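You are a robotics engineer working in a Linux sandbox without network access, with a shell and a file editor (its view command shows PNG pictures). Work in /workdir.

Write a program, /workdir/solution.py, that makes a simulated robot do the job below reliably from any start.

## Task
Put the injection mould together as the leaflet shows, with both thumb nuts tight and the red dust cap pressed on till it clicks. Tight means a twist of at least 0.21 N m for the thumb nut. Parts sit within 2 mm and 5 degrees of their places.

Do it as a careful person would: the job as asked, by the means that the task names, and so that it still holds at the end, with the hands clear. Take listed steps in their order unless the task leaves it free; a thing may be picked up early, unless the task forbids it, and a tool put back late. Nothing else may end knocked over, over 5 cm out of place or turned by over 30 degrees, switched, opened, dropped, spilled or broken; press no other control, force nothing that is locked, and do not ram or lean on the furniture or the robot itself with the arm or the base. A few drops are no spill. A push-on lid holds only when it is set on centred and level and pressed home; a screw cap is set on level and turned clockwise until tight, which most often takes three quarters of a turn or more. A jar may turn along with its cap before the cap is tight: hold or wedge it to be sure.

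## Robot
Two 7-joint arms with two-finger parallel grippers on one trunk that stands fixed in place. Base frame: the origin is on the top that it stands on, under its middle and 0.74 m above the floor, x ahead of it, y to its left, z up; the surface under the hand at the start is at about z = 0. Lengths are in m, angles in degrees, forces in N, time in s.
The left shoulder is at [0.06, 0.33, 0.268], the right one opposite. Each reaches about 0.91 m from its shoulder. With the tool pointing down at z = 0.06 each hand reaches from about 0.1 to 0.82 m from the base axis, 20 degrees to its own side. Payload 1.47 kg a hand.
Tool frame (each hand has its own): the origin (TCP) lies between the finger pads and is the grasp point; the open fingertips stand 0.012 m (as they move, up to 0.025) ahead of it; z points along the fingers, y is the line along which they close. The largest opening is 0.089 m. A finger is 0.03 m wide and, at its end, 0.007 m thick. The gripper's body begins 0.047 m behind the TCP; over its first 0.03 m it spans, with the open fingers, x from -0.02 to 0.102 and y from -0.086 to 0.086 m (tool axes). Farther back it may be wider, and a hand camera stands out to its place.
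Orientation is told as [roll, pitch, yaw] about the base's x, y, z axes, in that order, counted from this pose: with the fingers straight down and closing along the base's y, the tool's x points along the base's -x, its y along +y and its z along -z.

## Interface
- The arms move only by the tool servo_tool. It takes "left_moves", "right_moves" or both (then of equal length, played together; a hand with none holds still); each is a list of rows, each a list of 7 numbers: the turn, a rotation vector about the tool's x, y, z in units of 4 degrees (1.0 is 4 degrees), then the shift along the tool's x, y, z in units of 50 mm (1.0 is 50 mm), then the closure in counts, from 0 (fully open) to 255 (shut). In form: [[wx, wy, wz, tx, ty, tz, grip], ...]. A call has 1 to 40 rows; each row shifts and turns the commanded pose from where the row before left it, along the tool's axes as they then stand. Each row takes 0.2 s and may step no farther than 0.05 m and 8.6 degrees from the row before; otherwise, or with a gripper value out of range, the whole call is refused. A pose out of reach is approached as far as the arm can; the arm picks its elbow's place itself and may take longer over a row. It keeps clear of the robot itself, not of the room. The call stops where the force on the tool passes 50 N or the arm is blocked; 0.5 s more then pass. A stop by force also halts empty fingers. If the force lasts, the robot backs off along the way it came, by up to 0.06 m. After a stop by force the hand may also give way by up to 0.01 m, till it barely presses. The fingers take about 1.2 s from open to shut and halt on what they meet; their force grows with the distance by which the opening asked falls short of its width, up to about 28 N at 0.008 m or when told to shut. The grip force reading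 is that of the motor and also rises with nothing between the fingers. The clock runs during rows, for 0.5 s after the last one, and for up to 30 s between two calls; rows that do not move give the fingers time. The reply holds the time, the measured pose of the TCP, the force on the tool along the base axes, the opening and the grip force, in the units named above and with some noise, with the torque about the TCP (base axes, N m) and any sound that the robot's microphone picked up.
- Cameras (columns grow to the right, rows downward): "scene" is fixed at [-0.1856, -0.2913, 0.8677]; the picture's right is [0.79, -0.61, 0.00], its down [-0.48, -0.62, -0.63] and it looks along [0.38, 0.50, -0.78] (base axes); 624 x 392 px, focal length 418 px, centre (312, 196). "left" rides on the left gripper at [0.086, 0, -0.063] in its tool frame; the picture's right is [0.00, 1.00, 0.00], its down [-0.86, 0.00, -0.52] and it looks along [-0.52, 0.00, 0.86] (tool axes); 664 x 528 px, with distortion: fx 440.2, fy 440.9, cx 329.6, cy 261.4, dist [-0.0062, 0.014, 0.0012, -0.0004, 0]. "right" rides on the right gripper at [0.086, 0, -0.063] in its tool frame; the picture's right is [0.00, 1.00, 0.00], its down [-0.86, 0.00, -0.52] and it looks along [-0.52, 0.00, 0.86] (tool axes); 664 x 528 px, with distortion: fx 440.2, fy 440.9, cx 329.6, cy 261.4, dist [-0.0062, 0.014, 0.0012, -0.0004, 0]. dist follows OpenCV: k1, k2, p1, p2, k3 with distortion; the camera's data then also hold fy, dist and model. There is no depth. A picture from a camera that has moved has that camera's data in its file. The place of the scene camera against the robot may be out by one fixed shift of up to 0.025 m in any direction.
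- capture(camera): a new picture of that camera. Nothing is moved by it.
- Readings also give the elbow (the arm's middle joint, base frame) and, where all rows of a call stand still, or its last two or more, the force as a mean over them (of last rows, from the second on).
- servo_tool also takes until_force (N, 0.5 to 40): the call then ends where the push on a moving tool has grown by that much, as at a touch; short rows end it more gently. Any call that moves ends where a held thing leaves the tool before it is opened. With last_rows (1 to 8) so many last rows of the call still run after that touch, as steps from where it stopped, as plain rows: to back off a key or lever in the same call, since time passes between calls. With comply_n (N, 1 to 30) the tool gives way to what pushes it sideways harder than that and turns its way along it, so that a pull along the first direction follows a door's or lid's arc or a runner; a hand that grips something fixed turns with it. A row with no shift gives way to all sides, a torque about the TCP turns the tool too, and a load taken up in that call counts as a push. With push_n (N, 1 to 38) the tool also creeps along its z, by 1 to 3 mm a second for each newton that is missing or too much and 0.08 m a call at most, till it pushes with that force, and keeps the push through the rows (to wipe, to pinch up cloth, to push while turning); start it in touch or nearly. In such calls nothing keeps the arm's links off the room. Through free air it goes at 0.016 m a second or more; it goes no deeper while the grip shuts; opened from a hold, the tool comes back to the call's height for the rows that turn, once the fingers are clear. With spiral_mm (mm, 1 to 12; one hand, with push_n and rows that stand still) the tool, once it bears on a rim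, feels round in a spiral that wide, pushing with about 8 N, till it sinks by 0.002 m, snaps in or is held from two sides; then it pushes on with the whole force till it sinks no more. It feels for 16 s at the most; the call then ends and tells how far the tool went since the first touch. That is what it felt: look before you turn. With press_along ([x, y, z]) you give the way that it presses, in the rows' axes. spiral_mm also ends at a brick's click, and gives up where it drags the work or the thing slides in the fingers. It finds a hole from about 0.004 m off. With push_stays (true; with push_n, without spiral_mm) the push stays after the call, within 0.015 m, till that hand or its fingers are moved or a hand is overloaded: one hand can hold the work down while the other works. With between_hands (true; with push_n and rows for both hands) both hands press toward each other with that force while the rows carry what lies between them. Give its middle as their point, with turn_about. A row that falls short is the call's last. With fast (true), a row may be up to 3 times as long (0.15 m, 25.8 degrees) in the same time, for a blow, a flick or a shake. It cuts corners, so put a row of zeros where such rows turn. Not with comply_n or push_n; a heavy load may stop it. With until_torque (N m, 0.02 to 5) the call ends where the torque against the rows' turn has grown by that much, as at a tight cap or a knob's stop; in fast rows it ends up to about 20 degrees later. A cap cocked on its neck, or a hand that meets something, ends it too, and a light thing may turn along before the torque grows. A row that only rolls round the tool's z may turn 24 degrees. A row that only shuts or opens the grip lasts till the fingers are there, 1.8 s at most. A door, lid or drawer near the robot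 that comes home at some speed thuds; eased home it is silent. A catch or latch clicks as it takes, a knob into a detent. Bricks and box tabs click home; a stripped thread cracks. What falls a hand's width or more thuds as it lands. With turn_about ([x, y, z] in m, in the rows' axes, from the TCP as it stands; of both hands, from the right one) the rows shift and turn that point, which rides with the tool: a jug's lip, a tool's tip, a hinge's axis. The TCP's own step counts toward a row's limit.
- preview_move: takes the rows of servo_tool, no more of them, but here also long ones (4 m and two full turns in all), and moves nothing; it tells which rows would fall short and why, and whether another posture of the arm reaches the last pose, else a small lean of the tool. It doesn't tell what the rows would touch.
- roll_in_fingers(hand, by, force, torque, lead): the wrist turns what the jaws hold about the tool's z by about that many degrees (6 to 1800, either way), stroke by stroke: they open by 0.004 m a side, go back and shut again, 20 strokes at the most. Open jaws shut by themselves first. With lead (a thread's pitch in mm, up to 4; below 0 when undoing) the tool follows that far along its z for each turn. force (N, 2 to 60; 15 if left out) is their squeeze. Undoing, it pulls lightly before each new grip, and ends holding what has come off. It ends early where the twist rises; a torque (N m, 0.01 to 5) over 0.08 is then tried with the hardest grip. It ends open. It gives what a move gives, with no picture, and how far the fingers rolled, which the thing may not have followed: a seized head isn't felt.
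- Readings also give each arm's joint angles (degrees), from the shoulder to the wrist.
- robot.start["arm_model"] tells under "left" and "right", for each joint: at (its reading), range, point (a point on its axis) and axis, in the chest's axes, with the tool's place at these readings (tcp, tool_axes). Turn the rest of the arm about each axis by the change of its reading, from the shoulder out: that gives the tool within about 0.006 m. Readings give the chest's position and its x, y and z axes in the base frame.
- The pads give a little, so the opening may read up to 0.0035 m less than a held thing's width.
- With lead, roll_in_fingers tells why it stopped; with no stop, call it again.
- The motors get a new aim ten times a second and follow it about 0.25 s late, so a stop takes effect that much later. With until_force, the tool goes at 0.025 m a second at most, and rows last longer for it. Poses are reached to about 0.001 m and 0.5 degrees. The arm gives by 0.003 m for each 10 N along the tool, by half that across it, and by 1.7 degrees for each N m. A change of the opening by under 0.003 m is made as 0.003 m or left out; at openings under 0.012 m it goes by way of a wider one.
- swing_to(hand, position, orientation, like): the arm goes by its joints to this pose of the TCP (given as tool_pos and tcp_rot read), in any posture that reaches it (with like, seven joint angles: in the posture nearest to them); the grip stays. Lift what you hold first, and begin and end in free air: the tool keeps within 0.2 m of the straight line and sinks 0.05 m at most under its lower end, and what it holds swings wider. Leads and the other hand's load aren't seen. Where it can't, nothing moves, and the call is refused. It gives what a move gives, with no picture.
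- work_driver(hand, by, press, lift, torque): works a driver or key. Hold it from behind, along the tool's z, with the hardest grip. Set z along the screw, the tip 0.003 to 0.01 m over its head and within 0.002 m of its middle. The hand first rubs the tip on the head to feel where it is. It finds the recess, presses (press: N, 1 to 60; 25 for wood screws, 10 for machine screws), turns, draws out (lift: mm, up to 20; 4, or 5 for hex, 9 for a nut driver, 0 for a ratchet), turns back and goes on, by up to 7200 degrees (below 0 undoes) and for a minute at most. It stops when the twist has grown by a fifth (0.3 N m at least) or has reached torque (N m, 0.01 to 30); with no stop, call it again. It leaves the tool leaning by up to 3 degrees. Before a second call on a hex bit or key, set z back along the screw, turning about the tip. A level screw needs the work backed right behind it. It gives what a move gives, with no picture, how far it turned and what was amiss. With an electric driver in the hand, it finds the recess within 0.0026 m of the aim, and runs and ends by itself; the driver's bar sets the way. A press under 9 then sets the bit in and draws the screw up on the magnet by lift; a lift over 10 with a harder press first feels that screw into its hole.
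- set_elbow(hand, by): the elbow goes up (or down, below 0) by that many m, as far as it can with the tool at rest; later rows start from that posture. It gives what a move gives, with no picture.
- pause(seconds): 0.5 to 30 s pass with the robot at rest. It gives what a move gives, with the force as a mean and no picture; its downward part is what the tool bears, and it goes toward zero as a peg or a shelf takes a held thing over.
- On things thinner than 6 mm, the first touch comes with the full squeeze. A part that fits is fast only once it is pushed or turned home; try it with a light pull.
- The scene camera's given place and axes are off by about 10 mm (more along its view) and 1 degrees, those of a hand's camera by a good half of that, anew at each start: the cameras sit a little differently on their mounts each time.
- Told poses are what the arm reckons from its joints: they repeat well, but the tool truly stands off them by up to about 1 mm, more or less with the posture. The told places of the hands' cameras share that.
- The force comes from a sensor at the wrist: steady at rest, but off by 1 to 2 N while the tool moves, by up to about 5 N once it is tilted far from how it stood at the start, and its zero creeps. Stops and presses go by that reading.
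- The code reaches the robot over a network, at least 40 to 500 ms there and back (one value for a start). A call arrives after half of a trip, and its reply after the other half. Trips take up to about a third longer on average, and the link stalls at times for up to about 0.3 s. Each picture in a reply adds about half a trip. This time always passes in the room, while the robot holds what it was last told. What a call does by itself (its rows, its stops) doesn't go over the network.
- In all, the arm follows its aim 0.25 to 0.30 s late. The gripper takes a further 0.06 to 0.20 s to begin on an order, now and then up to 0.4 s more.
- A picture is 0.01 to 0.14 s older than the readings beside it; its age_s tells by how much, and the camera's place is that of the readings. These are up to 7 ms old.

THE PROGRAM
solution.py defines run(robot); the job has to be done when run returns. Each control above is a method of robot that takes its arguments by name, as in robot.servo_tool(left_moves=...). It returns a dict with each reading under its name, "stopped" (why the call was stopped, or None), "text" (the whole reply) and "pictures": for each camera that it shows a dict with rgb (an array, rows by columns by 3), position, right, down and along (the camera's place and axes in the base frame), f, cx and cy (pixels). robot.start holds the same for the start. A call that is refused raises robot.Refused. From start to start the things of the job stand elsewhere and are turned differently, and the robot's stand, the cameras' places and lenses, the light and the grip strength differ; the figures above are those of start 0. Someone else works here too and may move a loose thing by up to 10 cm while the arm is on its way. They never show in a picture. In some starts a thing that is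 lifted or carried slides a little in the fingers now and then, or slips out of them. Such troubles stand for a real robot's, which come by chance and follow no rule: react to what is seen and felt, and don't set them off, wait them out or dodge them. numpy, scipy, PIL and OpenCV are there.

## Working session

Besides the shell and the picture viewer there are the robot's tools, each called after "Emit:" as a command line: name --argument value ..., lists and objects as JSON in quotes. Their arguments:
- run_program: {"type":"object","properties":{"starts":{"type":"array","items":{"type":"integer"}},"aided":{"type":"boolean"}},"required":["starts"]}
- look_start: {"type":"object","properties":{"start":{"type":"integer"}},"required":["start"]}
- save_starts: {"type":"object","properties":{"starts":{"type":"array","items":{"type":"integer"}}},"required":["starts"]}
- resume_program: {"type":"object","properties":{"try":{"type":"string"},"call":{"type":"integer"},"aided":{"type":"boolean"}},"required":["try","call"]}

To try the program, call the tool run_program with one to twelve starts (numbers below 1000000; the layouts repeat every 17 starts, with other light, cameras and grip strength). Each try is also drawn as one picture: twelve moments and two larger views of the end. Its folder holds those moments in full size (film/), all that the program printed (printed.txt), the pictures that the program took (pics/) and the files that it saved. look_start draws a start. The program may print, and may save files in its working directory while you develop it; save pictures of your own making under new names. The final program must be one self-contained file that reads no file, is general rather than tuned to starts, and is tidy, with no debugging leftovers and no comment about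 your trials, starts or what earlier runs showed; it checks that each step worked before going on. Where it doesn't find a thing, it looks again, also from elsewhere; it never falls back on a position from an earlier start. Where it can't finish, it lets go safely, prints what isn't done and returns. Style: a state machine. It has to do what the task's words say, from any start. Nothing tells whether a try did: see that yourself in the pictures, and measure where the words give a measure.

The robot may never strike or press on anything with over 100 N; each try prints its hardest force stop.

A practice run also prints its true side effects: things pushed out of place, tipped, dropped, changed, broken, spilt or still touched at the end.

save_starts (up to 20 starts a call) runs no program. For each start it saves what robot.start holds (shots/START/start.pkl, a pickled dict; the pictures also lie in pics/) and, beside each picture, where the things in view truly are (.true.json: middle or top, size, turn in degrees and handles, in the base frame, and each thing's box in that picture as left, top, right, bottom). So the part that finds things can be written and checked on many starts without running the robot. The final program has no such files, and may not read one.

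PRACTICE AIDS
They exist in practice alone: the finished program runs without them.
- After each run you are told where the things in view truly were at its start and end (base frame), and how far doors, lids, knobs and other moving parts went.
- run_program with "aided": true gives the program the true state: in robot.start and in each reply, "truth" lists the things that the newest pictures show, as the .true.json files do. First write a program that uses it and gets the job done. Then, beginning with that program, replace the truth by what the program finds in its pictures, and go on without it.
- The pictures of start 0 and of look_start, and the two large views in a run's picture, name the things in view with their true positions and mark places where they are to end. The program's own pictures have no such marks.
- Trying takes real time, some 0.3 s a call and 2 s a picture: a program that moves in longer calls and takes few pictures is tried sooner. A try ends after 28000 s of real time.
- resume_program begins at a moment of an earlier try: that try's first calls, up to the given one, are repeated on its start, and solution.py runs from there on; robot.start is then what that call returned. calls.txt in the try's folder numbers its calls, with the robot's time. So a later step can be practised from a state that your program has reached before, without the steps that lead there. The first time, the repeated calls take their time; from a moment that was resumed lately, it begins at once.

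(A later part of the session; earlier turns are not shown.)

```bash
cd /workdir; cat > mont.py <<'E'
import sys,cv2,numpy as np
def mont(files,out,cols=3,scale=1.0,flip=True):
    ims=[]
    for f in files:
        im=cv2.imread(f) if isinstance(f,str) else f
        if flip and isinstance(f,str) and 'scene' not in f: im=im[::-1,::-1].copy()
        im=cv2.resize(im,(int(664*scale),int(528*scale)),interpolation=cv2.INTER_CUBIC)
        if isinstance(f,str): cv2.putText(im,f.split('/')[-1][:-4],(5,20),0,0.6,(0,255,255),2)
        ims.append(im)
    while len(ims)%cols: ims.append(ims[0]*0)
    cv2.imwrite(out,np.vstack([np.hstack(ims[i:i+cols]) for i in range(0,len(ims),cols)]))
if __name__=='__main__':
    mont(sys.argv[4:],sys.argv[1],int(sys.argv[2]),float(sys.argv[3]))
E
cd runs/002_start0/pics; python3 ../../../mont.py ../../../tmp/a.png 2 1.4 003_right.png 006_right.png 010_right.png 013_right.png;  python3 ../../../mont.py ../../../tmp/b.png 3 1 016_right.png 020_right.png 023_right.png 027_right.png 030_right.png 034_right.png 037_right.png 039_right.png 040_scene.png
```

```text
(no output)
```

View /workdir/tmp/a.png

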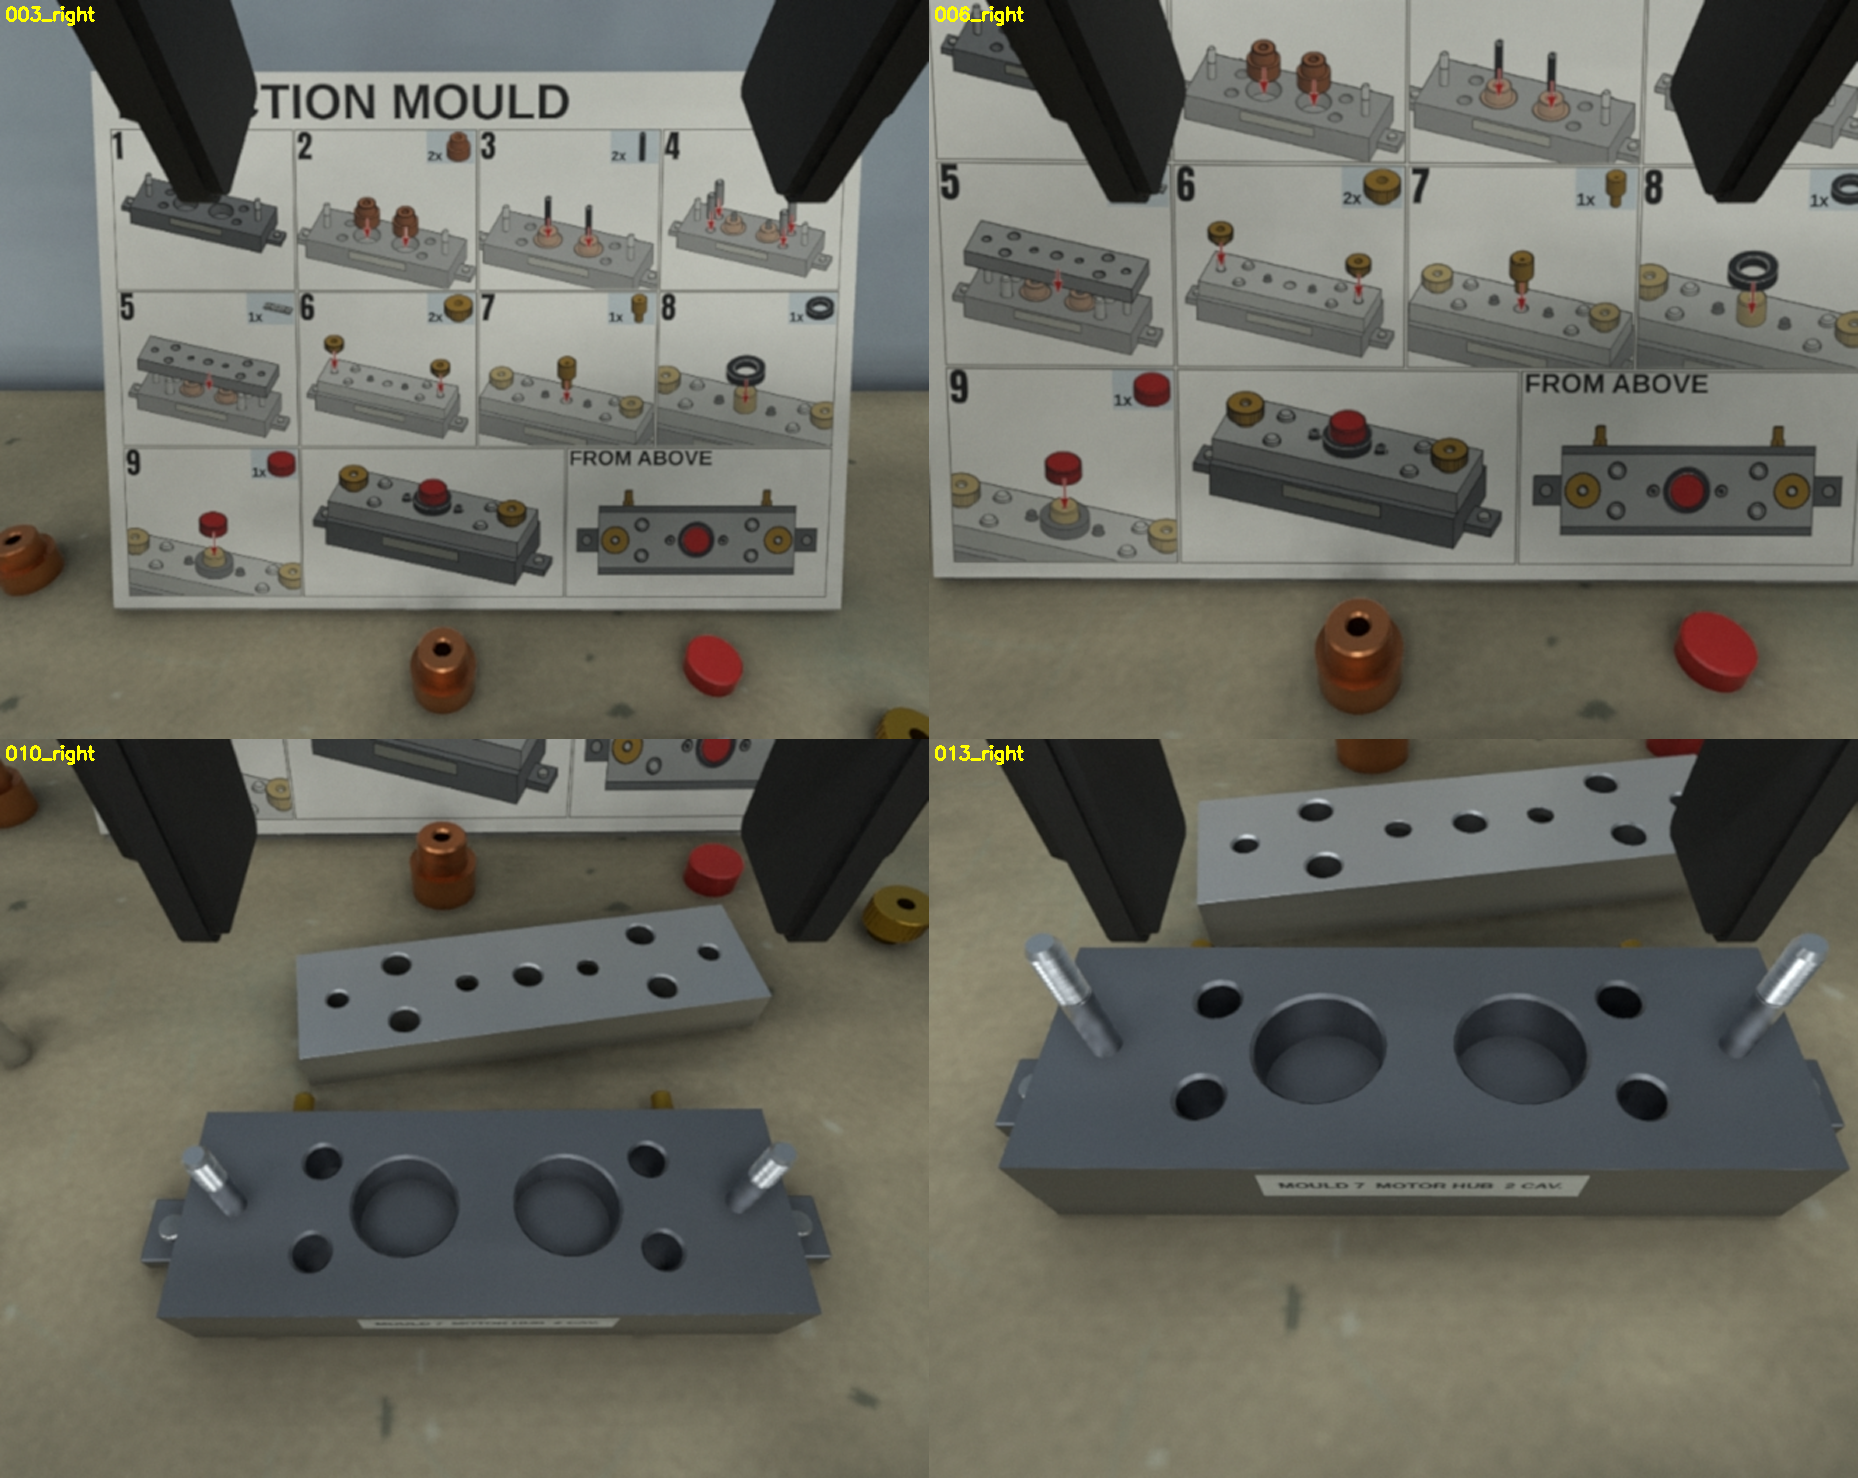

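View /workdir/tmp/b.png

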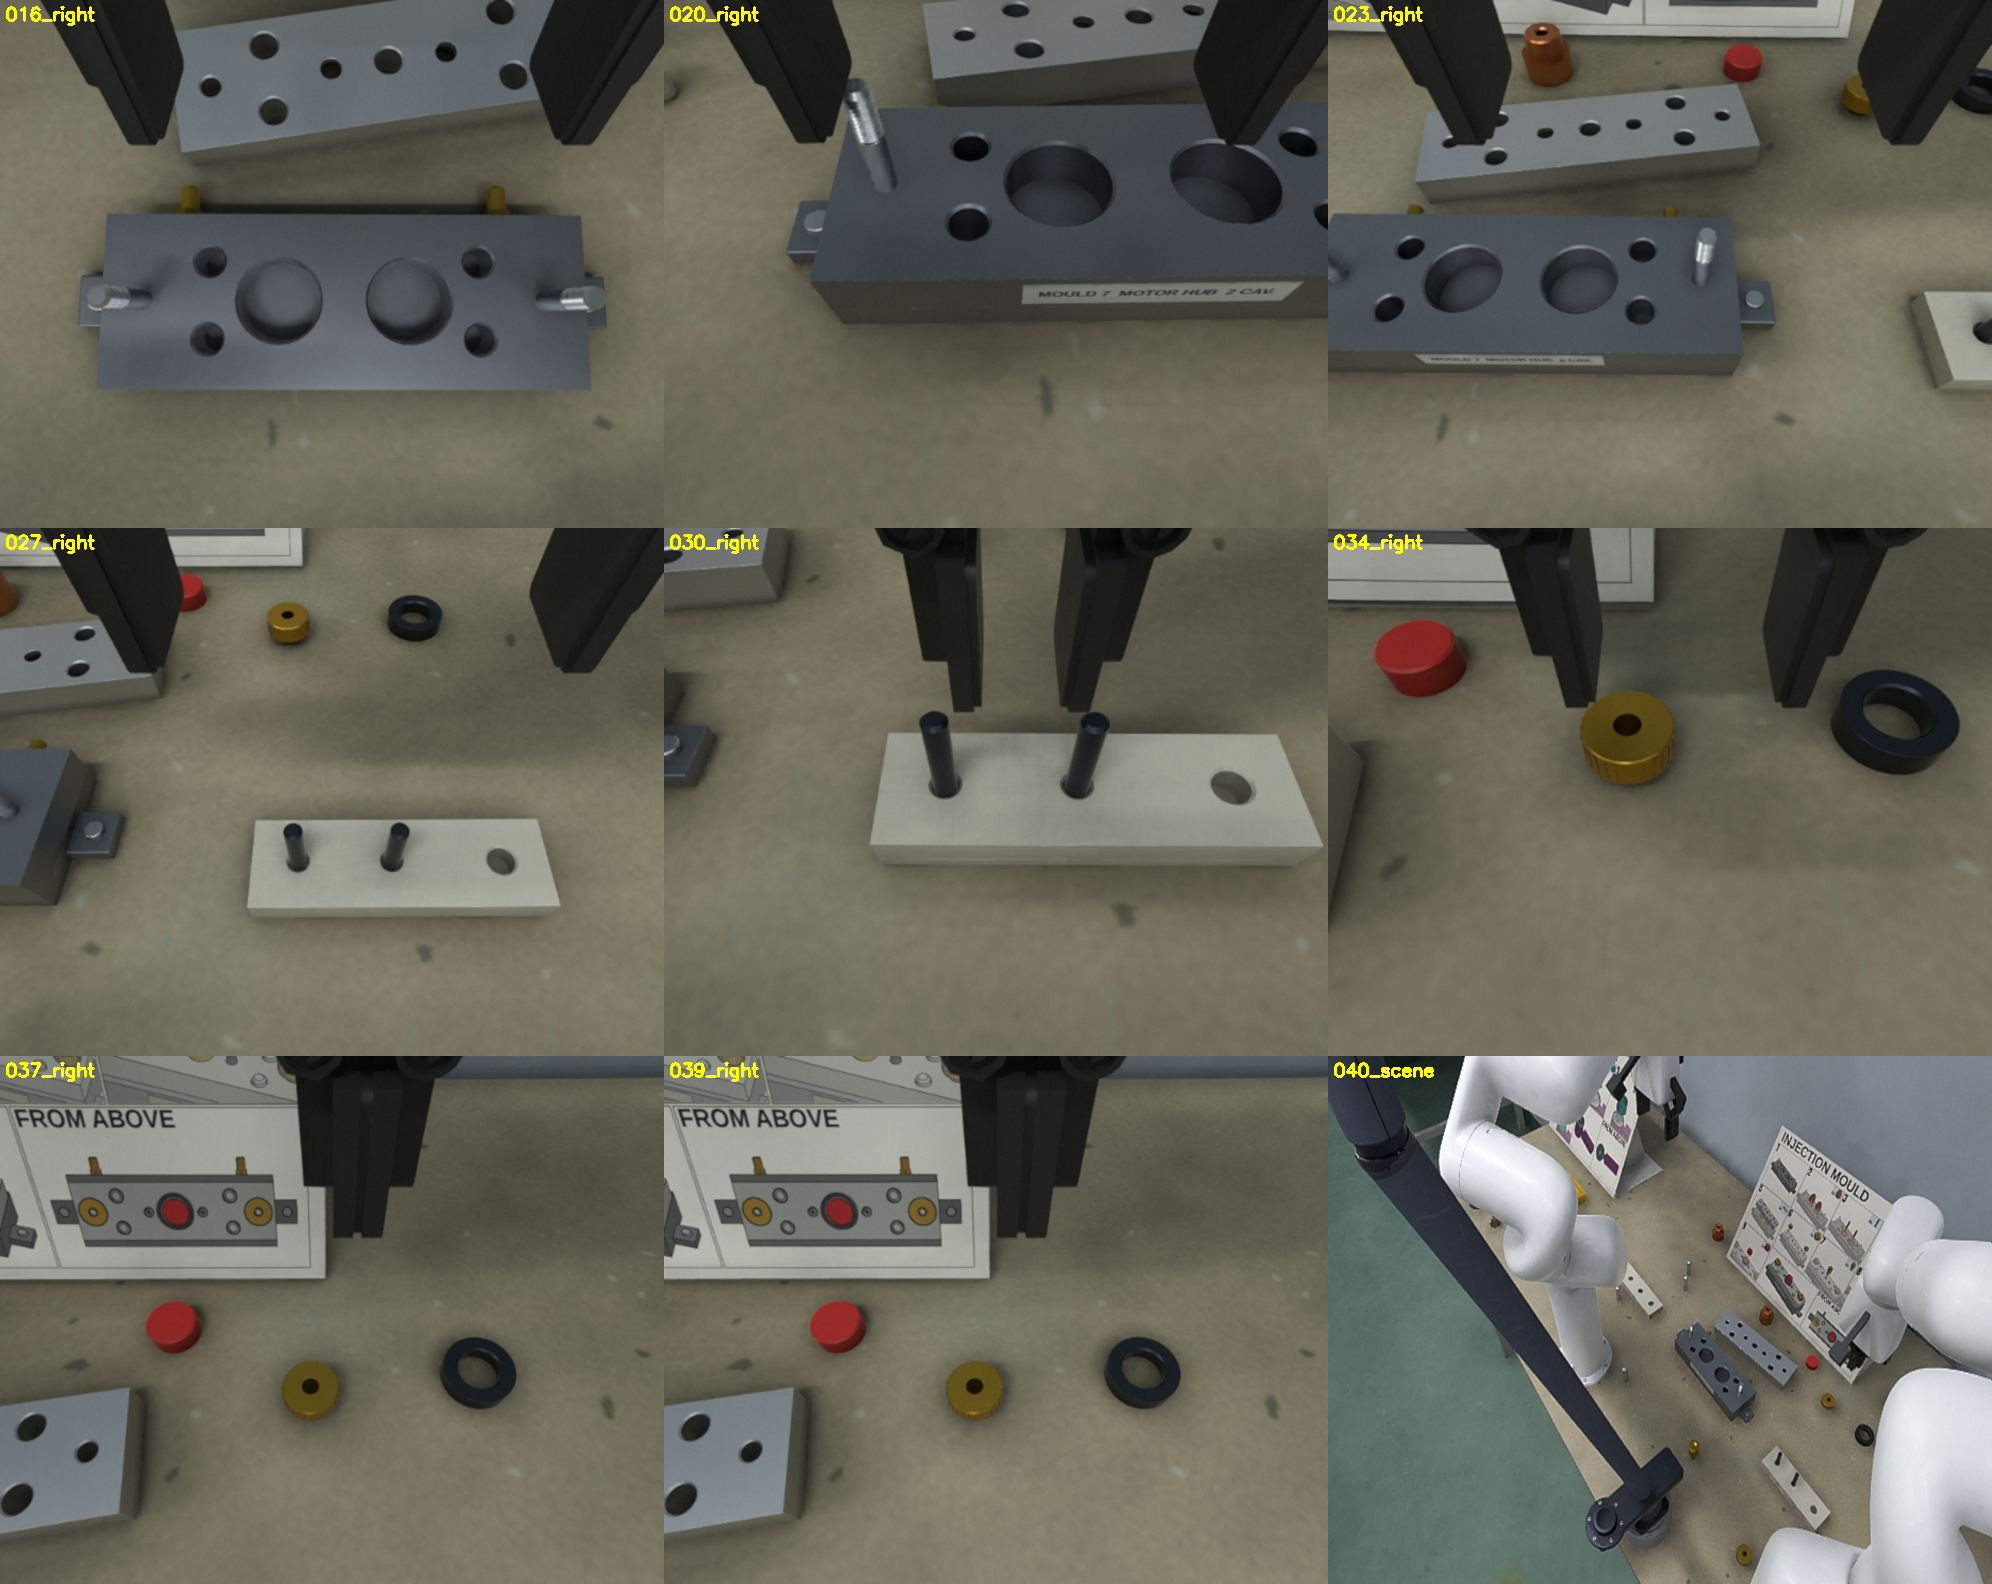

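```bash
cd /workdir; cat > exp.py <<'E'
import numpy as np, time, os, pickle, sys
from scipy.spatial.transform import Rotation as Rot
R0=np.diag([-1.,1,-1])
def rmat(rpy): return Rot.from_euler('xyz',rpy,degrees=True).as_matrix()@R0
class H:
    def __init__(s,robot,h):
        s.robot=robot;s.h=h;s.r=robot.start;s.sync();s.grip=0;s.pics=[]
    def sync(s):
        s.p=np.array(s.r[s.h+'_tool_pos']);s.R=rmat(s.r[s.h+'_tcp_rot'])
    def go(s,p,rpy=None,grip=None,step=0.03,extra=0,**kw):
        if grip is not None: s.grip=grip
        p0=s.p;Ra=s.R;Rb=rmat(rpy) if rpy is not None else Ra
        w=Rot.from_matrix(Ra.T@Rb).as_rotvec()
        n=int(max(1,np.ceil(np.linalg.norm(np.array(p)-p0)/step),np.ceil(np.degrees(np.linalg.norm(w))/8)))
        rows=[];R=Ra
        for i in range(n):
            t=R.T@(np.array(p)-p0)/n
            rows.append(list(np.degrees(w/n)/4)+list(t/0.05)+[s.grip]);R=R@Rot.from_rotvec(w/n).as_matrix()
        rows+=[[0]*6+[s.grip]]*extra
        rows=[[float(v) for v in x] for x in rows]
        s.r=s.robot.servo_tool(**{s.h+'_moves':rows},**kw);s.p=np.array(p,float);s.R=Rb
        return s.r
    def show(s,tag=''):
        r=s.r;h=s.h
        e=Rot.from_matrix(rmat(r[h+'_tcp_rot'])@s.R.T).as_rotvec()
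        print(tag,'t',r['time_s'],'cmd',np.round(s.p*1e3,1),'err',np.round((np.array(r[h+'_tool_pos'])-s.p)*1e3,1),np.round(np.degrees(e),1),'F',r[h+'_contact_force'],'op',r[h+'_opening'],r[h+'_grip_force'],'q',r[h+'_joint angles'],r['stopped'])
    def pause(s,t=0.5):
        s.r=s.robot.pause(seconds=t)
    def cap(s):
        r=s.robot.capture(camera=s.h);p=r['pictures'][s.h];p['reading']={k:v for k,v in s.r.items() if k not in('pictures','truth','text')};s.pics.append(p);return p
E
cat > solution.py <<'E'
import sys; sys.path.insert(0,'/workdir')
from exp import *
def run(robot):
    a=H(robot,'right')
    a.go([0.27,0.12,0.13],[0,0,0]);a.show('go')
    for i in range(3): a.pause();a.show('pause')
    for d in [0.2]*6+[-0.2]*8:
        a.go(a.p+[d*1e-3,0,0]);a.show('x')
    for d in [0.5]*3+[-0.5]*4:
        a.go(a.p+[0,d*1e-3,0]);a.show('y')
    for d in [-10]*3+[10]*3:
        a.go(a.p+[0,0,d*1e-3]);a.show('z');a.pause();a.show(' p')
    for g in [32,64,96,128,160,192,224,240,255,128,0]:
        a.go(a.p,grip=g);a.show('g%d'%g);a.cap()
    for z,yaws in ((0.13,[0,-45,-90,-135,-180,-225,-270]),(0.17,[-270,-180,-90,0])):
        for yaw in yaws:
            if abs(yaw-Rot.from_matrix(a.R@R0).as_euler('xyz',degrees=True)[2])%360>100: pass
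            a.go([0.26,0.12,z],[0,0,-yaw*1.0 if False else yaw]);a.show('yaw');a.pause();a.show(' p');a.cap()
    for rpy,p in (([0,25,0],[0.32,0.12,0.12]),([25,0,0],[0.27,0.1,0.14]),([-25,0,0],[0.27,0.14,0.14]),([0,-20,0],[0.22,0.12,0.12])):
        a.go(p,rpy);a.pause();a.show('tilt');a.cap()
    a.go([0.27,-0.02,0.15],[0,0,0]);a.go([0.34,-0.06,0.1],grip=255);a.go([0.34,-0.06,0.04]);a.show()
    a.go([0.34,-0.06,0.0],until_force=3,step=0.005);a.show('touch');print(a.r['text'])
    a.pause();a.show('p')
    a.go(a.p);a.show('zero')
    a.go(a.p+[0,0,0.02]);a.show('up')
    pickle.dump(a.pics,open('pics.pkl','wb'))
E
```

```text
(no output)
```

Emit:
run_program --starts '[0]'

```text
start 0: the program ran to its end; ended at 129 s after 111 calls; force stops 0; side effects: none; picture: runs/003_start0/film.png
truly, at the start (base frame, m): guide pillar middle [0.208, 0.408, 0.021], turned 39.0 degrees; guide pillar middle [0.398, 0.354, 0.021], turned 14.0 degrees; guide pillar middle [0.363, 0.325, 0.021], turned -121.0 degrees; guide pillar middle [0.111, 0.232, 0.021], turned 127.0 degrees; core insert middle [0.471, 0.138, 0.016], turned 174.0 degrees; core pin middle [0.26, -0.097, 0.027], turned -90.0 degrees; core insert middle [0.54, 0.395, 0.016], turned 74.0 degrees; core pin middle [0.26, -0.141, 0.027], turned -90.0 degrees; cavity plate middle [0.391, 0.099, 0.01], turned -81.0 degrees; sprue bush middle [0.137, 0.021, 0.02], turned -2.0 degrees; locating ring middle [0.45, -0.172, 0.005], turned 39.0 degrees; dust cap middle [0.478, -0.004, 0.006], turned -84.0 degrees; thumb nut middle [0.108, -0.16, 0.009], turned -108.0 degrees; thumb nut middle [0.436, -0.083, 0.009], turned -143.0 degrees; mould leaflet middle [0.609, 0.12, 0.133],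 turned -90.0 degrees; pillar block middle [0.26, 0.405, 0.008], turned -90.0 degrees
truly, at the end (base frame, m): guide pillar middle [0.208, 0.408, 0.021], turned 39.0 degrees; guide pillar middle [0.398, 0.354, 0.021], turned 14.0 degrees; guide pillar middle [0.363, 0.325, 0.021], turned -121.0 degrees; guide pillar middle [0.111, 0.232, 0.021], turned 127.0 degrees; core insert middle [0.471, 0.138, 0.016], turned 174.0 degrees; core pin middle [0.26, -0.097, 0.027], turned -90.0 degrees; core insert middle [0.54, 0.395, 0.016], turned 74.0 degrees; core pin middle [0.26, -0.141, 0.027], turned -90.0 degrees; cavity plate middle [0.391, 0.099, 0.01], turned -81.0 degrees; sprue bush middle [0.137, 0.021, 0.02], turned -2.0 degrees; locating ring middle [0.45, -0.172, 0.005], turned 39.0 degrees; dust cap middle [0.478, -0.004, 0.006], turned -84.0 degrees; thumb nut middle [0.108, -0.16, 0.009], turned -108.0 degrees; thumb nut middle [0.436, -0.083, 0.009], turned -143.0 degrees; pin block middle [0.26, -0.145, 0.008], turned -90.0 degrees; mould leaflet middle [0.609, 0.12, 0.133], turned -90.0 degrees
.6, 7.3, 117.8, -1.2, 54.4, -112.9] None
tilt t 107.3 cmd [320. 120. 120.] err [-0.1 -0.5  0.4] [0.2 0.1 0.1] F [0.0, 0.2, -0.2] op 0.0887 0.0 q [49.2, 27.7, 3.0, 97.8, 19.3, 71.4, -137.0] None
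tilt t 110.9 cmd [270. 100. 140.] err [-0.6 -0.7  0.5] [-0.2  0.1 -0.2] F [0.2, 0.1, -0.2] op 0.0887 0.1 q [54.1, -1.4, 9.0, 141.9, 33.8, 20.2, -146.6] None
tilt t 114.9 cmd [270. 140. 140.] err [-0.1 -0.2  0.1] [-0.   0.  -0.2] F [0.4, 0.1, 0.1] op 0.0887 0.1 q [65.5, 32.9, 5.7, 85.0, -11.0, 86.3, -105.8] None
tilt t 118.4 cmd [220. 120. 120.] err [-0.2 -0.7  0.1] [-0.1 -0.1  0.1] F [0.3, -0.1, -0.1] op 0.0887 0.0 q [71.3, 7.9, 5.9, 128.6, -30.6, 43.1, -80.6] None
 t 124.0 cmd [340. -60.  40.] err [-0.6 -0.5 -0.1] [ 0.   0.3 -0.1] F [0.3, 0.0, -0.1] op 0.0 21.1 q [54.8, 6.4, -10.6, 145.8, 2.9, 28.1, -138.2] None
touch t 125.8 cmd [340. -60.   0.] err [-0.1  0.1 24.2] [ 0.   0.2 -0.1] F [-0.2, -0.7, 1.7] op 0.0 20.9 q [54.2, 9.3, -9.7, 145.8, 4.1, 25.2, -139.0] stopped in row 5 (right hand): the force on the tool changed by as much as was asked; the commanded pose now lies on the row's line, as far along as the tool got
time_s: 125.8
left_tool_pos: [0.3291, 0.395, 0.3704]
left_tcp_rot: [-0.2, 0.1, 0.1]
left_contact_force: [0.3, 0.0, 0.2]
left_moment: [0.0, 0.05, 0.01]
left_opening: 0.0887
left_grip_force: 0.0
left_joint angles: [-51.8, -43.1, 23.0, 125.9, 15.7, 94.9, 146.8]
left_elbow: [-0.026, 0.188, 0.515]
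right_tool_pos: [0.3399, -0.0599, 0.0242]
right_tcp_rot: [0.0, 0.2, -0.1]
right_contact_force: [-0.2, -0.7, 1.7]
right_moment: [0.03, -0.01, -0.01]
right_opening: 0.0
right_grip_force: 20.9
right_joint angles: [54.2, 9.3, -9.7, 145.8, 4.1, 25.2, -139.0]
right_elbow: [0.125, -0.2551, 0.5492]
right joints allow a turn about the tool's z of: [360.0, -40.0]
chest position: [-0.0, 0.0001, 0.2681]
chest axes: [[1.0, 0.0, 0.0], [0.0, 1.0, 0.0], [0.0, 0.0, 1.0]]
stopped in row 5 (right hand): the force on the tool changed by as much as was asked; the commanded pose now lies on the row's line, as far along as the tool got
p t 127.1 cmd [340. -60.   0.] err [-0.1  0.1 24.3] [ 0.1  0.2 -0.1] F [0.1, 0.0, 0.4] op 0.0 20.7 q [54.2, 9.3, -9.7, 145.8, 4.1, 25.2, -139.1] None
zero t 128.1 cmd [340. -60.   0.] err [-0.1  0.1 24.3] [ 0.1  0.2 -0.1] F [0.0, -0.1, 0.3] op 0.0 20.5 q [54.2, 9.3, -9.7, 145.8, 4.1, 25.2, -139.1] None
up t 129.1 cmd [340. -60.  20.] err [-0.6 -0.6 24. ] [ 0.1  0.2 -0.1] F [0.1, -0.1, 0.1] op 0.0 21.1 q [54.2, 5.6, -10.1, 145.9, 2.4, 28.7, -137.9] None
```

```bash
cd /workdir; cut -c1-200 $(ls -d runs/*|tail -1)/printed.txt | sed 's/  */ /g'
```

```text
go t 2.3 cmd [270. 120. 130.] err [-0.7 -0.1 -0.1] [-0.1 -0. 0.1] F [0.3, -0.3, -0.8] op 0.0887 0.0 q [53.4, 12.1, 12.2, 119.3, -3.4, 49.0, -112.5] None
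pause t 3.6 cmd [270. 120. 130.] err [-0.7 -0.2 0.3] [0. 0. 0.1] F [0.0, 0.0, 0.0] op 0.0887 0.0 q [53.3, 12.0, 12.2, 119.3, -3.3, 48.9, -112.6] None
pause t 4.9 cmd [270. 120. 130.] err [-0.7 -0.2 0.3] [0. 0. 0.1] F [0.0, 0.0, 0.1] op 0.0887 0.0 q [53.3, 12.1, 12.2, 119.3, -3.3, 48.9, -112.6] None
pause t 6.2 cmd [270. 120. 130.] err [-0.7 -0.2 0.3] [0. 0. 0.1] F [-0.1, 0.1, -0.1] op 0.0887 0.0 q [53.3, 12.1, 12.2, 119.3, -3.3, 48.9, -112.6] None
x t 7.2 cmd [270.2 120. 130. ] err [-0.1 -0.9 0.2] [0. 0. 0.1] F [0.1, 0.2, -0.2] op 0.0887 0.0 q [53.2, 12.0, 12.2, 119.4, -3.3, 48.9, -112.7] None
x t 8.2 cmd [270.4 120. 130. ] err [-0.3 -0.9 0.3] [0. 0. 0.1] F [0.1, -0.1, 0.0] op 0.0887 0.0 q [53.2, 12.0, 12.2, 119.4, -3.3, 48.9, -112.7] None
x t 9.2 cmd [270.6 120. 130. ] err [-0.5 -0.9 0.3] [0. 0. 0.1] F [0.1, 0.1, 0.0] op 0.0887 0.0 q [53.2, 12.0, 12.2, 119.4, -3.3, 48.9, -112.7] None
x t 10.3 cmd [270.8 120. 130. ] err [-0.7 -0.9 0.3] [0. 0. 0.1] F [-0.1, -0.1, 0.1] op 0.0887 0.1 q [53.2, 12.0, 12.2, 119.4, -3.3, 48.9, -112.7] None
x t 11.3 cmd [271. 120. 130.] err [-0.3 -0.2 0.3] [0. 0. 0.1] F [0.0, -0.1, -0.1] op 0.0887 0.0 q [53.2, 12.2, 12.1, 119.1, -3.4, 49.0, -112.7] None
x t 12.3 cmd [271.2 120. 130. ] err [-0.6 -0.2 0.3] [0. 0. 0.1] F [0.1, -0.1, -0.2] op 0.0887 0.1 q [53.2, 12.2, 12.1, 119.2, -3.4, 49.0, -112.7] None
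x t 13.4 cmd [271. 120. 130.] err [-0.4 -0.2 0.3] [0. 0. 0.1] F [-0.2, 0.0, 0.2] op 0.0887 0.0 q [53.2, 12.2, 12.1, 119.2, -3.4, 49.0, -112.7] None
x t 14.4 cmd [270.8 120. 130. ] err [-0.2 -0.2 0.3] [0. 0. 0.1] F [-0.2, 0.1, 0.1] op 0.0887 0.2 q [53.2, 12.2, 12.1, 119.2, -3.4, 49.0, -112.7] None
x t 15.4 cmd [270.6 120. 130. ] err [ 0. -0.2 0.3] [0. 0. 0.1] F [-0.2, 0.1, -0.1] op 0.0887 0.0 q [53.2, 12.2, 12.1, 119.2, -3.4, 49.0, -112.7] None
x t 16.5 cmd [270.4 120. 130. ] err [-0.2 -0.9 0.3] [0. 0. 0.1] F [0.0, 0.0, -0.1] op 0.0887 0.1 q [53.2, 12.0, 12.2, 119.4, -3.3, 48.9, -112.7] None
x t 17.5 cmd [270.2 120. 130. ] err [ 0.1 -0.9 0.3] [0. 0. 0.1] F [0.2, 0.0, 0.2] op 0.0887 0.0 q [53.2, 12.0, 12.2, 119.4, -3.3, 48.9, -112.7] None
x t 18.5 cmd [270. 120. 130.] err [ 0.2 -0.9 0.3] [0. 0. 0.1] F [0.1, 0.0, -0.1] op 0.0887 0.0 q [53.2, 12.0, 12.2, 119.4, -3.3, 48.9, -112.7] None
x t 19.5 cmd [269.8 120. 130. ] err [-0.6 -0.1 0.3] [0. 0. 0.1] F [0.1, 0.0, 0.1] op 0.0887 0.1 q [53.3, 12.1, 12.2, 119.3, -3.4, 48.9, -112.6] None
x t 20.6 cmd [269.6 120. 130. ] err [-0.4 -0.2 0.3] [0. 0. 0.1] F [-0.1, -0.1, 0.0] op 0.0887 0.1 q [53.3, 12.1, 12.2, 119.3, -3.3, 48.9, -112.6] None
y t 21.6 cmd [269.6 120.5 130. ] err [-0.3 -0.7 0.3] [0. 0. 0.1] F [0.0, -0.3, 0.0] op 0.0887 0.0 q [53.3, 12.1, 12.2, 119.3, -3.3, 48.9, -112.6] None
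y t 22.6 cmd [269.6 121. 130. ] err [-0.3 -1.2 0.3] [0. 0. 0.1] F [0.0, 0.0, -0.1] op 0.0887 0.0 q [53.3, 12.1, 12.2, 119.3, -3.3, 48.9, -112.6] None
y t 23.6 cmd [269.6 121.5 130. ] err [-0.4 0. -0.1] [0. 0. 0.1] F [-0.3, -0.1, 0.1] op 0.0887 0.0 q [53.4, 12.3, 12.3, 119.1, -3.4, 49.0, -112.5] None
y t 24.6 cmd [269.6 121. 130. ] err [-0.3 0.4 0. ] [0. 0. 0.1] F [-0.1, -0.1, -0.2] op 0.0887 0.1 q [53.4, 12.3, 12.3, 119.1, -3.4, 49.0, -112.5] None
y t 25.7 cmd [269.6 120.5 130. ] err [-0.2 -0.6 0. ] [0. 0. 0.] F [-0.2, 0.2, -0.3] op 0.0887 0.1 q [53.3, 12.1, 12.2, 119.4, -3.3, 48.9, -112.6] None
y t 26.7 cmd [269.6 120. 130. ] err [-0.2 -0.1 0. ] [0. 0. 0.1] F [-0.3, 0.1, -0.1] op 0.0887 0.1 q [53.3, 12.1, 12.2, 119.3, -3.4, 48.9, -112.6] None
y t 27.7 cmd [269.6 119.5 130. ] err [-0.2 0.4 0. ] [0. 0. 0.1] F [-0.2, 0.0, -0.1] op 0.0887 0.1 q [53.3, 12.1, 12.2, 119.3, -3.4, 48.9, -112.6] None
z t 28.7 cmd [269.6 119.5 120. ] err [-1. -0.5 0.1] [0. 0. 0.1] F [-0.2, 0.1, 0.0] op 0.0887 0.0 q [53.3, 12.9, 12.3, 120.1, -3.7, 47.4, -112.4] None
 p t 30.0 cmd [269.6 119.5 120. ] err [-0.9 -0.6 -0. ] [0. 0. 0.1] F [0.0, -0.3, -0.1] op 0.0887 0.1 q [53.2, 12.9, 12.3, 120.1, -3.7, 47.3, -112.4] None
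z t 31.1 cmd [269.6 119.5 110. ] err [-0.2 0. 0.6] [0. 0. 0.1] F [0.0, -0.1, 0.1] op 0.0887 0.1 q [53.3, 14.0, 12.2, 120.5, -4.0, 46.0, -112.1] None
 p t 32.3 cmd [269.6 119.5 110. ] err [-0.3 -0.1 0.4] [0. 0. 0.1] F [-0.3, -0.3, 0.2] op 0.0887 0.0 q [53.3, 13.9, 12.2, 120.6, -4.1, 45.9, -112.1] None
z t 33.3 cmd [269.6 119.5 100. ] err [-0.9 -0.4 0.7] [0. 0. 0.] F [-0.2, 0.0, 0.1] op 0.0887 0.1 q [53.3, 14.9, 12.2, 121.0, -4.4, 44.4, -111.8] None
 p t 34.6 cmd [269.6 119.5 100. ] err [-1. -0.4 0.8] [0. 0. 0.1] F [-0.1, -0.1, 0.1] op 0.0887 0.0 q [53.3, 14.9, 12.2, 121.1, -4.4, 44.4, -111.8] None
z t 35.6 cmd [269.6 119.5 110. ] err [-0.6 -0.3 0.1] [0. 0. 0.1] F [0.0, -0.2, 0.1] op 0.0887 0.1 q [53.1, 14.0, 12.4, 120.6, -4.1, 45.9, -112.1] None
 p t 36.9 cmd [269.6 119.5 110. ] err [-0.5 -0.1 0.1] [0. 0. 0.1] F [0.1, -0.1, -0.3] op 0.0887 0.0 q [53.1, 14.0, 12.4, 120.5, -4.1, 45.9, -112.0] None
z t 37.9 cmd [269.6 119.5 120. ] err [-0.7 -0.6 -0.5] [0. 0. 0.1] F [0.1, 0.0, 0.2] op 0.0887 0.0 q [52.9, 12.9, 12.6, 120.2, -3.8, 47.3, -112.3] None
 p t 39.2 cmd [269.6 119.5 120. ] err [-0.6 -0.4 -0.4] [0. 0. 0.1] F [-0.1, -0.2, 0.1] op 0.0887 0.0 q [52.9, 12.9, 12.6, 120.2, -3.8, 47.3, -112.3] None
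z t 40.2 cmd [269.6 119.5 130. ] err [-0.1 -0.3 0.7] [0. 0. 0.1] F [-0.1, -0.2, 0.1] op 0.0887 0.1 q [52.7, 11.9, 12.8, 119.5, -3.5, 48.9, -112.5] None
 p t 41.5 cmd [269.6 119.5 130. ] err [-0.2 -0.3 0.3] [0. 0. 0.1] F [-0.1, 0.0, 0.0] op 0.0887 0.1 q [52.7, 12.0, 12.8, 119.5, -3.5, 48.9, -112.5] None
g32 t 42.9 cmd [269.6 119.5 130. ] err [-0.1 -0.3 0.3] [0. 0. 0.1] F [-0.1, 0.0, -0.2] op 0.078 0.0 q [52.7, 12.0, 12.8, 119.5, -3.5, 48.9, -112.5] None
g64 t 44.8 cmd [269.6 119.5 130. ] err [-0.2 -0.3 0.2] [0. 0. 0.1] F [-0.2, -0.2, 0.2] op 0.0668 0.0 q [52.7, 12.0, 12.8, 119.5, -3.5, 48.9, -112.5] None
g96 t 46.4 cmd [269.6 119.5 130. ] err [-0.2 -0.3 0.2] [0. 0. 0.1] F [-0.3, -0.1, 0.0] op 0.056 0.0 q [52.7, 12.0, 12.8, 119.5, -3.5, 48.9, -112.5] None
g128 t 48.0 cmd [269.6 119.5 130. ] err [-0.2 -0.3 0.2] [0. 0. 0.1] F [-0.1, -0.1, -0.1] op 0.044 0.0 q [52.7, 12.0, 12.8, 119.5, -3.5, 48.9, -112.5] None
g160 t 49.9 cmd [269.6 119.5 130. ] err [-0.1 -0.3 0.2] [0. 0. 0.1] F [-0.1, 0.1, 0.0] op 0.0328 0.1 q [52.7, 12.0, 12.8, 119.5, -3.5, 48.9, -112.5] None
g192 t 51.7 cmd [269.6 119.5 130. ] err [-0.1 -0.3 0.2] [0. 0. 0.1] F [0.1, -0.1, 0.0] op 0.022 0.2 q [52.7, 12.0, 12.8, 119.5, -3.5, 48.9, -112.5] None
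g224 t 53.5 cmd [269.6 119.5 130. ] err [-0.2 -0.4 0. ] [0. 0. 0.1] F [0.0, -0.2, -0.2] op 0.0107 0.0 q [52.7, 12.0, 12.8, 119.5, -3.5, 48.9, -112.5] None
g240 t 55.2 cmd [269.6 119.5 130. ] err [-0.2 -0.4 0. ] [0. 0. 0.1] F [0.0, -0.3, 0.0] op 0.006 0.0 q [52.7, 12.0, 12.8, 119.5, -3.5, 48.9, -112.5] None
g255 t 56.8 cmd [269.6 119.5 130. ] err [-0.2 -0.4 -0.1] [0. 0. 0.1] F [-0.2, -0.2, -0.1] op 0.0 22.0 q [52.7, 12.0, 12.8, 119.5, -3.5, 48.9, -112.5] None
g128 t 59.1 cmd [269.6 119.5 130. ] err [-0.3 -0.4 -0.1] [0. 0. 0.1] F [0.2, -0.1, 0.0] op 0.044 0.1 q [52.7, 12.0, 12.8, 119.5, -3.5, 48.8, -112.5] None
g0 t 61.1 cmd [269.6 119.5 130. ] err [-0.3 -0.4 -0.1] [0. 0. 0.1] F [0.0, -0.2, -0.1] op 0.0887 0.0 q [52.7, 12.0, 12.8, 119.5, -3.5, 48.8, -112.5] None
yaw t 62.6 cmd [260. 120. 130.] err [ 0.3 -0.8 -0.1] [0. 0. 0.1] F [0.0, -0.2, 0.0] op 0.0887 0.0 q [53.2, 11.4, 13.3, 120.4, -3.5, 48.6, -111.5] None
 p t 63.8 cmd [260. 120. 130.] err [ 0.3 -0.8 -0.1] [0. 0. 0.1] F [0.2, -0.1, 0.1] op 0.0887 0.2 q [53.2, 11.4, 13.3, 120.4, -3.5, 48.6, -111.6] None
yaw t 66.3 cmd [260. 120. 130.] err [-0.2 -0.5 -0.1] [-0.1 0.1 -0.2] F [-0.1, -0.4, 0.2] op 0.0887 0.2 q [56.4, 11.3, 10.0, 120.3, -2.5, 48.7, -66.9] None
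 p t 67.5 cmd [260. 120. 130.] err [-0.4 -0.6 0.1] [-0.1 0.1 -0.1] F [-0.1, -0.2, -0.2] op 0.0887 0.0 q [56.3, 11.3, 10.0, 120.3, -2.5, 48.6, -67.1] None
yaw t 70.0 cmd [260. 120. 130.] err [-0.3 -0.7 0.4] [ 0. 0.1 -0.2] F [0.0, -0.2, 0.1] op 0.0887 0.0 q [59.4, 11.2, 6.8, 120.3, -1.6, 48.7, -22.7] None
 p t 71.2 cmd [260. 120. 130.] err [-0.4 -0.7 0.4] [-0. 0.1 -0. ] F [-0.1, -0.5, -0.1] op 0.0887 0.0 q [59.4, 11.1, 6.8, 120.3, -1.6, 48.7, -22.8] None
yaw t 73.7 cmd [260. 120. 130.] err [-0.3 -0.5 0.2] [ 0.2 0.2 -0.3] F [-0.1, 0.0, -0.1] op 0.0887 0.0 q [67.2, 11.1, -1.3, 120.4, 0.7, 48.5, 20.8] None
 p t 74.9 cmd [260. 120. 130.] err [-0.4 -0.4 0. ] [ 0.1 0.2 -0.1] F [0.1, -0.1, 0.0] op 0.0887 0.1 q [67.2, 11.1, -1.3, 120.4, 0.7, 48.5, 20.6] None
yaw t 77.5 cmd [260. 120. 130.] err [-0.7 -0.5 0.6] [-0.1 -0. 0.1] F [0.3, -0.2, 0.1] op 0.0887 0.0 q [70.3, 11.1, -4.4, 120.3, 1.1, 48.7, 65.2] None
 p t 78.8 cmd [260. 120. 130.] err [-0.5 -0.6 0.5] [-0.1 -0. -0. ] F [0.2, -0.1, 0.0] op 0.0887 0.0 q [70.3, 11.1, -4.3, 120.3, 1.1, 48.7, 65.3] None
yaw t 81.2 cmd [260. 120. 130.] err [-0.1 -0.8 0.4] [-0.1 0.1 -0.3] F [0.1, -0.1, -0.1] op 0.0887 0.0 q [73.3, 11.2, -7.5, 120.3, 2.0, 48.7, 109.9] None
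 p t 82.5 cmd [260. 120. 130.] err [-0.1 -0.8 0.4] [-0.1 0.1 -0.1] F [0.1, 0.0, 0.2] op 0.0887 0.1 q [73.2, 11.2, -7.5, 120.3, 2.0, 48.7, 109.7] None
yaw t 85.0 cmd [260. 120. 130.] err [-0.1 -0.6 0.5] [ 0.1 0.1 -0.1] F [0.0, -0.2, 0.1] op 0.0887 0.1 q [76.3, 11.2, -10.7, 120.4, 2.9, 48.6, 154.0] None
 p t 86.2 cmd [260. 120. 130.] err [-0.1 -0.6 0.5] [0.1 0.1 0. ] F [0.2, -0.3, 0.0] op 0.0887 0.0 q [76.3, 11.2, -10.7, 120.4, 2.9, 48.6, 153.9] None
yaw t 87.9 cmd [260. 120. 170.] err [ 0. -0.7 -0.1] [ 0.1 0. -0. ] F [-0.3, -0.1, -0.3] op 0.0887 0.1 q [76.1, 7.8, -10.5, 117.6, 1.8, 54.7, 154.6] None
 p t 89.2 cmd [260. 120. 170.] err [-0.5 -1. 0.2] [0.1 0.1 0. ] F [0.2, 0.0, 0.0] op 0.0887 0.0 q [76.2, 7.8, -10.5, 117.6, 1.8, 54.7, 154.7] None
yaw t 92.8 cmd [260. 120. 170.] err [ 0. -0.7 0. ] [-0.1 0.1 -0.1] F [-0.1, -0.1, 0.1] op 0.0887 0.1 q [68.6, 7.8, -2.7, 117.4, 0.5, 54.9, 65.8] None
 p t 94.1 cmd [260. 120. 170.] err [ 0. -0.7 0. ] [-0.1 0.1 -0.1] F [0.0, -0.1, -0.2] op 0.0887 0.1 q [68.6, 7.8, -2.7, 117.4, 0.5, 54.9, 65.7] None
yaw t 97.7 cmd [260. 120. 170.] err [-0.5 -0.1 0.8] [-0.1 -0.2 0.2] F [0.2, -0.2, 0.1] op 0.0887 0.3 q [66.6, 7.7, -0.5, 117.5, -0.1, 54.8, -24.0] None
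 p t 99.0 cmd [260. 120. 170.] err [-0.3 -0.3 0.5] [-0.1 -0.2 0.1] F [0.0, -0.2, 0.1] op 0.0887 0.0 q [66.6, 7.7, -0.5, 117.5, -0.1, 54.8, -23.9] None
yaw t 102.6 cmd [260. 120. 170.] err [-0.6 -0.8 0.1] [ 0.2 -0.1 0. ] F [0.2, 0.0, -0.1] op 0.0887 0.0 q [59.0, 7.6, 7.3, 117.8, -1.2, 54.4, -113.0] None
 p t 103.9 cmd [260. 120. 170.] err [-0.7 -0.7 0.2] [ 0.2 -0.1 -0.2] F [0.2, -0.1, 0.1] op 0.0887 0.0 q [59.0, 7.6, 7.3, 117.8, -1.2, 54.4, -112.9] None
tilt t 107.3 cmd [320. 120. 120.] err [-0.1 -0.5 0.4] [0.2 0.1 0.1] F [0.0, 0.2, -0.2] op 0.0887 0.0 q [49.2, 27.7, 3.0, 97.8, 19.3, 71.4, -137.0] None
tilt t 110.9 cmd [270. 100. 140.] err [-0.6 -0.7 0.5] [-0.2 0.1 -0.2] F [0.2, 0.1, -0.2] op 0.0887 0.1 q [54.1, -1.4, 9.0, 141.9, 33.8, 20.2, -146.6] None
tilt t 114.9 cmd [270. 140. 140.] err [-0.1 -0.2 0.1] [-0. 0. -0.2] F [0.4, 0.1, 0.1] op 0.0887 0.1 q [65.5, 32.9, 5.7, 85.0, -11.0, 86.3, -105.8] None
tilt t 118.4 cmd [220. 120. 120.] err [-0.2 -0.7 0.1] [-0.1 -0.1 0.1] F [0.3, -0.1, -0.1] op 0.0887 0.0 q [71.3, 7.9, 5.9, 128.6, -30.6, 43.1, -80.6] None
 t 124.0 cmd [340. -60. 40.] err [-0.6 -0.5 -0.1] [ 0. 0.3 -0.1] F [0.3, 0.0, -0.1] op 0.0 21.1 q [54.8, 6.4, -10.6, 145.8, 2.9, 28.1, -138.2] None
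touch t 125.8 cmd [340. -60. 0.] err [-0.1 0.1 24.2] [ 0. 0.2 -0.1] F [-0.2, -0.7, 1.7] op 0.0 20.9 q [54.2, 9.3, -9.7, 145.8, 4.1, 25.2, -139.0] stopped in row 5 (right hand): the force on the t
time_s: 125.8
left_tool_pos: [0.3291, 0.395, 0.3704]
left_tcp_rot: [-0.2, 0.1, 0.1]
left_contact_force: [0.3, 0.0, 0.2]
left_moment: [0.0, 0.05, 0.01]
left_opening: 0.0887
left_grip_force: 0.0
left_joint angles: [-51.8, -43.1, 23.0, 125.9, 15.7, 94.9, 146.8]
left_elbow: [-0.026, 0.188, 0.515]
right_tool_pos: [0.3399, -0.0599, 0.0242]
right_tcp_rot: [0.0, 0.2, -0.1]
right_contact_force: [-0.2, -0.7, 1.7]
right_moment: [0.03, -0.01, -0.01]
right_opening: 0.0
right_grip_force: 20.9
right_joint angles: [54.2, 9.3, -9.7, 145.8, 4.1, 25.2, -139.0]
right_elbow: [0.125, -0.2551, 0.5492]
right joints allow a turn about the tool's z of: [360.0, -40.0]
chest position: [-0.0, 0.0001, 0.2681]
chest axes: [[1.0, 0.0, 0.0], [0.0, 1.0, 0.0], [0.0, 0.0, 1.0]]
stopped in row 5 (right hand): the force on the tool changed by as much as was asked; the commanded pose now lies on the row's line, as far along as the tool got
p t 127.1 cmd [340. -60. 0.] err [-0.1 0.1 24.3] [ 0.1 0.2 -0.1] F [0.1, 0.0, 0.4] op 0.0 20.7 q [54.2, 9.3, -9.7, 145.8, 4.1, 25.2, -139.1] None
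zero t 128.1 cmd [340. -60. 0.] err [-0.1 0.1 24.3] [ 0.1 0.2 -0.1] F [0.0, -0.1, 0.3] op 0.0 20.5 q [54.2, 9.3, -9.7, 145.8, 4.1, 25.2, -139.1] None
up t 129.1 cmd [340. -60. 20.] err [-0.6 -0.6 24. ] [ 0.1 0.2 -0.1] F [0.1, -0.1, 0.1] op 0.0 21.1 q [54.2, 5.6, -10.1, 145.9, 2.4, 28.7, -137.9] None
```

```bash
cd /workdir; cat > vis0.py <<'E'
import numpy as np, cv2, pickle
from scipy.spatial.transform import Rotation as Rot
R0=np.diag([-1.,1,-1])
def rmat(rpy): return Rot.from_euler('xyz',rpy,degrees=True).as_matrix()@R0
def campose(p):
    R=np.array([p['right'],p['down'],p['along']]).T
    U,_,V=np.linalg.svd(R);return np.array(p['position']),U@V
def proj(p,X,c=None,fs=1):
    t,R=campose(p)
    if c is not None:
        t=t+R@c[:3];R=R@Rot.from_rotvec(c[3:6]).as_matrix()
    Y=(X-t)@R;x=Y[...,0]/Y[...,2];y=Y[...,1]/Y[...,2]
    k1,k2,p1,p2,k3=p.get('dist',np.zeros(5));r2=x*x+y*y;g=1+k1*r2+k2*r2*r2
    xd=x*g+2*p1*x*y+p2*(r2+2*x*x);yd=y*g+p1*(r2+2*y*y)+2*p2*x*y
    return np.stack([fs*p['f']*xd+p['cx'],fs*p.get('fy',p['f'])*yd+p['cy']],-1)
def ortho(p,cx,cy,z,hx,hy,res,c=None):
    xs=cx+np.arange(hx,-hx-1e-9,-res);ys=cy+np.arange(hy,-hy-1e-9,-res)
    X=np.stack(list(np.meshgrid(xs,ys,indexing='ij'))+[np.full((len(xs),len(ys)),z)],-1)
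    uv=proj(p,X,c).astype(np.float32)
    return cv2.remap(p['rgb'],uv[...,0],uv[...,1],cv2.INTER_CUBIC)
E
cat > t3.py <<'E'
from vis0 import *
P=pickle.load(open('runs/003_start0/pics.pkl','rb'))
print(len(P))
for p in P[:3]+P[11:14]:
    t,R=campose(p);r=p['reading'];Rt=rmat(r['right_tcp_rot']);pt=np.array(r['right_tool_pos'])
    print(Rt.T@(t-pt),Rot.from_matrix(Rt.T@R).as_euler('xyz',degrees=True),p['age_s'])
ims=[ortho(p,0.26,0.12,0.03,0.05,0.13,0.0004)[...,::-1] for p in P[11:]]
ims.append(ims[0]*0)
cv2.imwrite('tmp/a.png',np.vstack([np.hstack(ims[i:i+3]) for i in range(0,15,3)]))
E
python3 t3.py
```

```text
26
[ 0.0862983   0.00105062 -0.0623    ] [-3.10512680e+01  7.06653176e-02  9.00089074e+01] 0.044
[ 0.0861983   0.00105045 -0.0624    ] [-3.10512720e+01  7.31195999e-02  9.00074297e+01] 0.036
[ 0.0861983   0.00105045 -0.0624    ] [-3.10561816e+01  7.16358568e-02  9.00021100e+01] 0.022
[ 0.08619865  0.00085045 -0.0624    ] [-3.10719168e+01  8.12867634e-02  9.00030716e+01] 0.05
[ 0.08662181  0.0005179  -0.062301  ] [-3.09705223e+01  8.31062020e-03  8.99342746e+01] 0.048
[ 8.70000000e-02  9.14402710e-05 -6.22002543e-02] [-31.04825151  -0.0946906   89.97402928] 0.045
```

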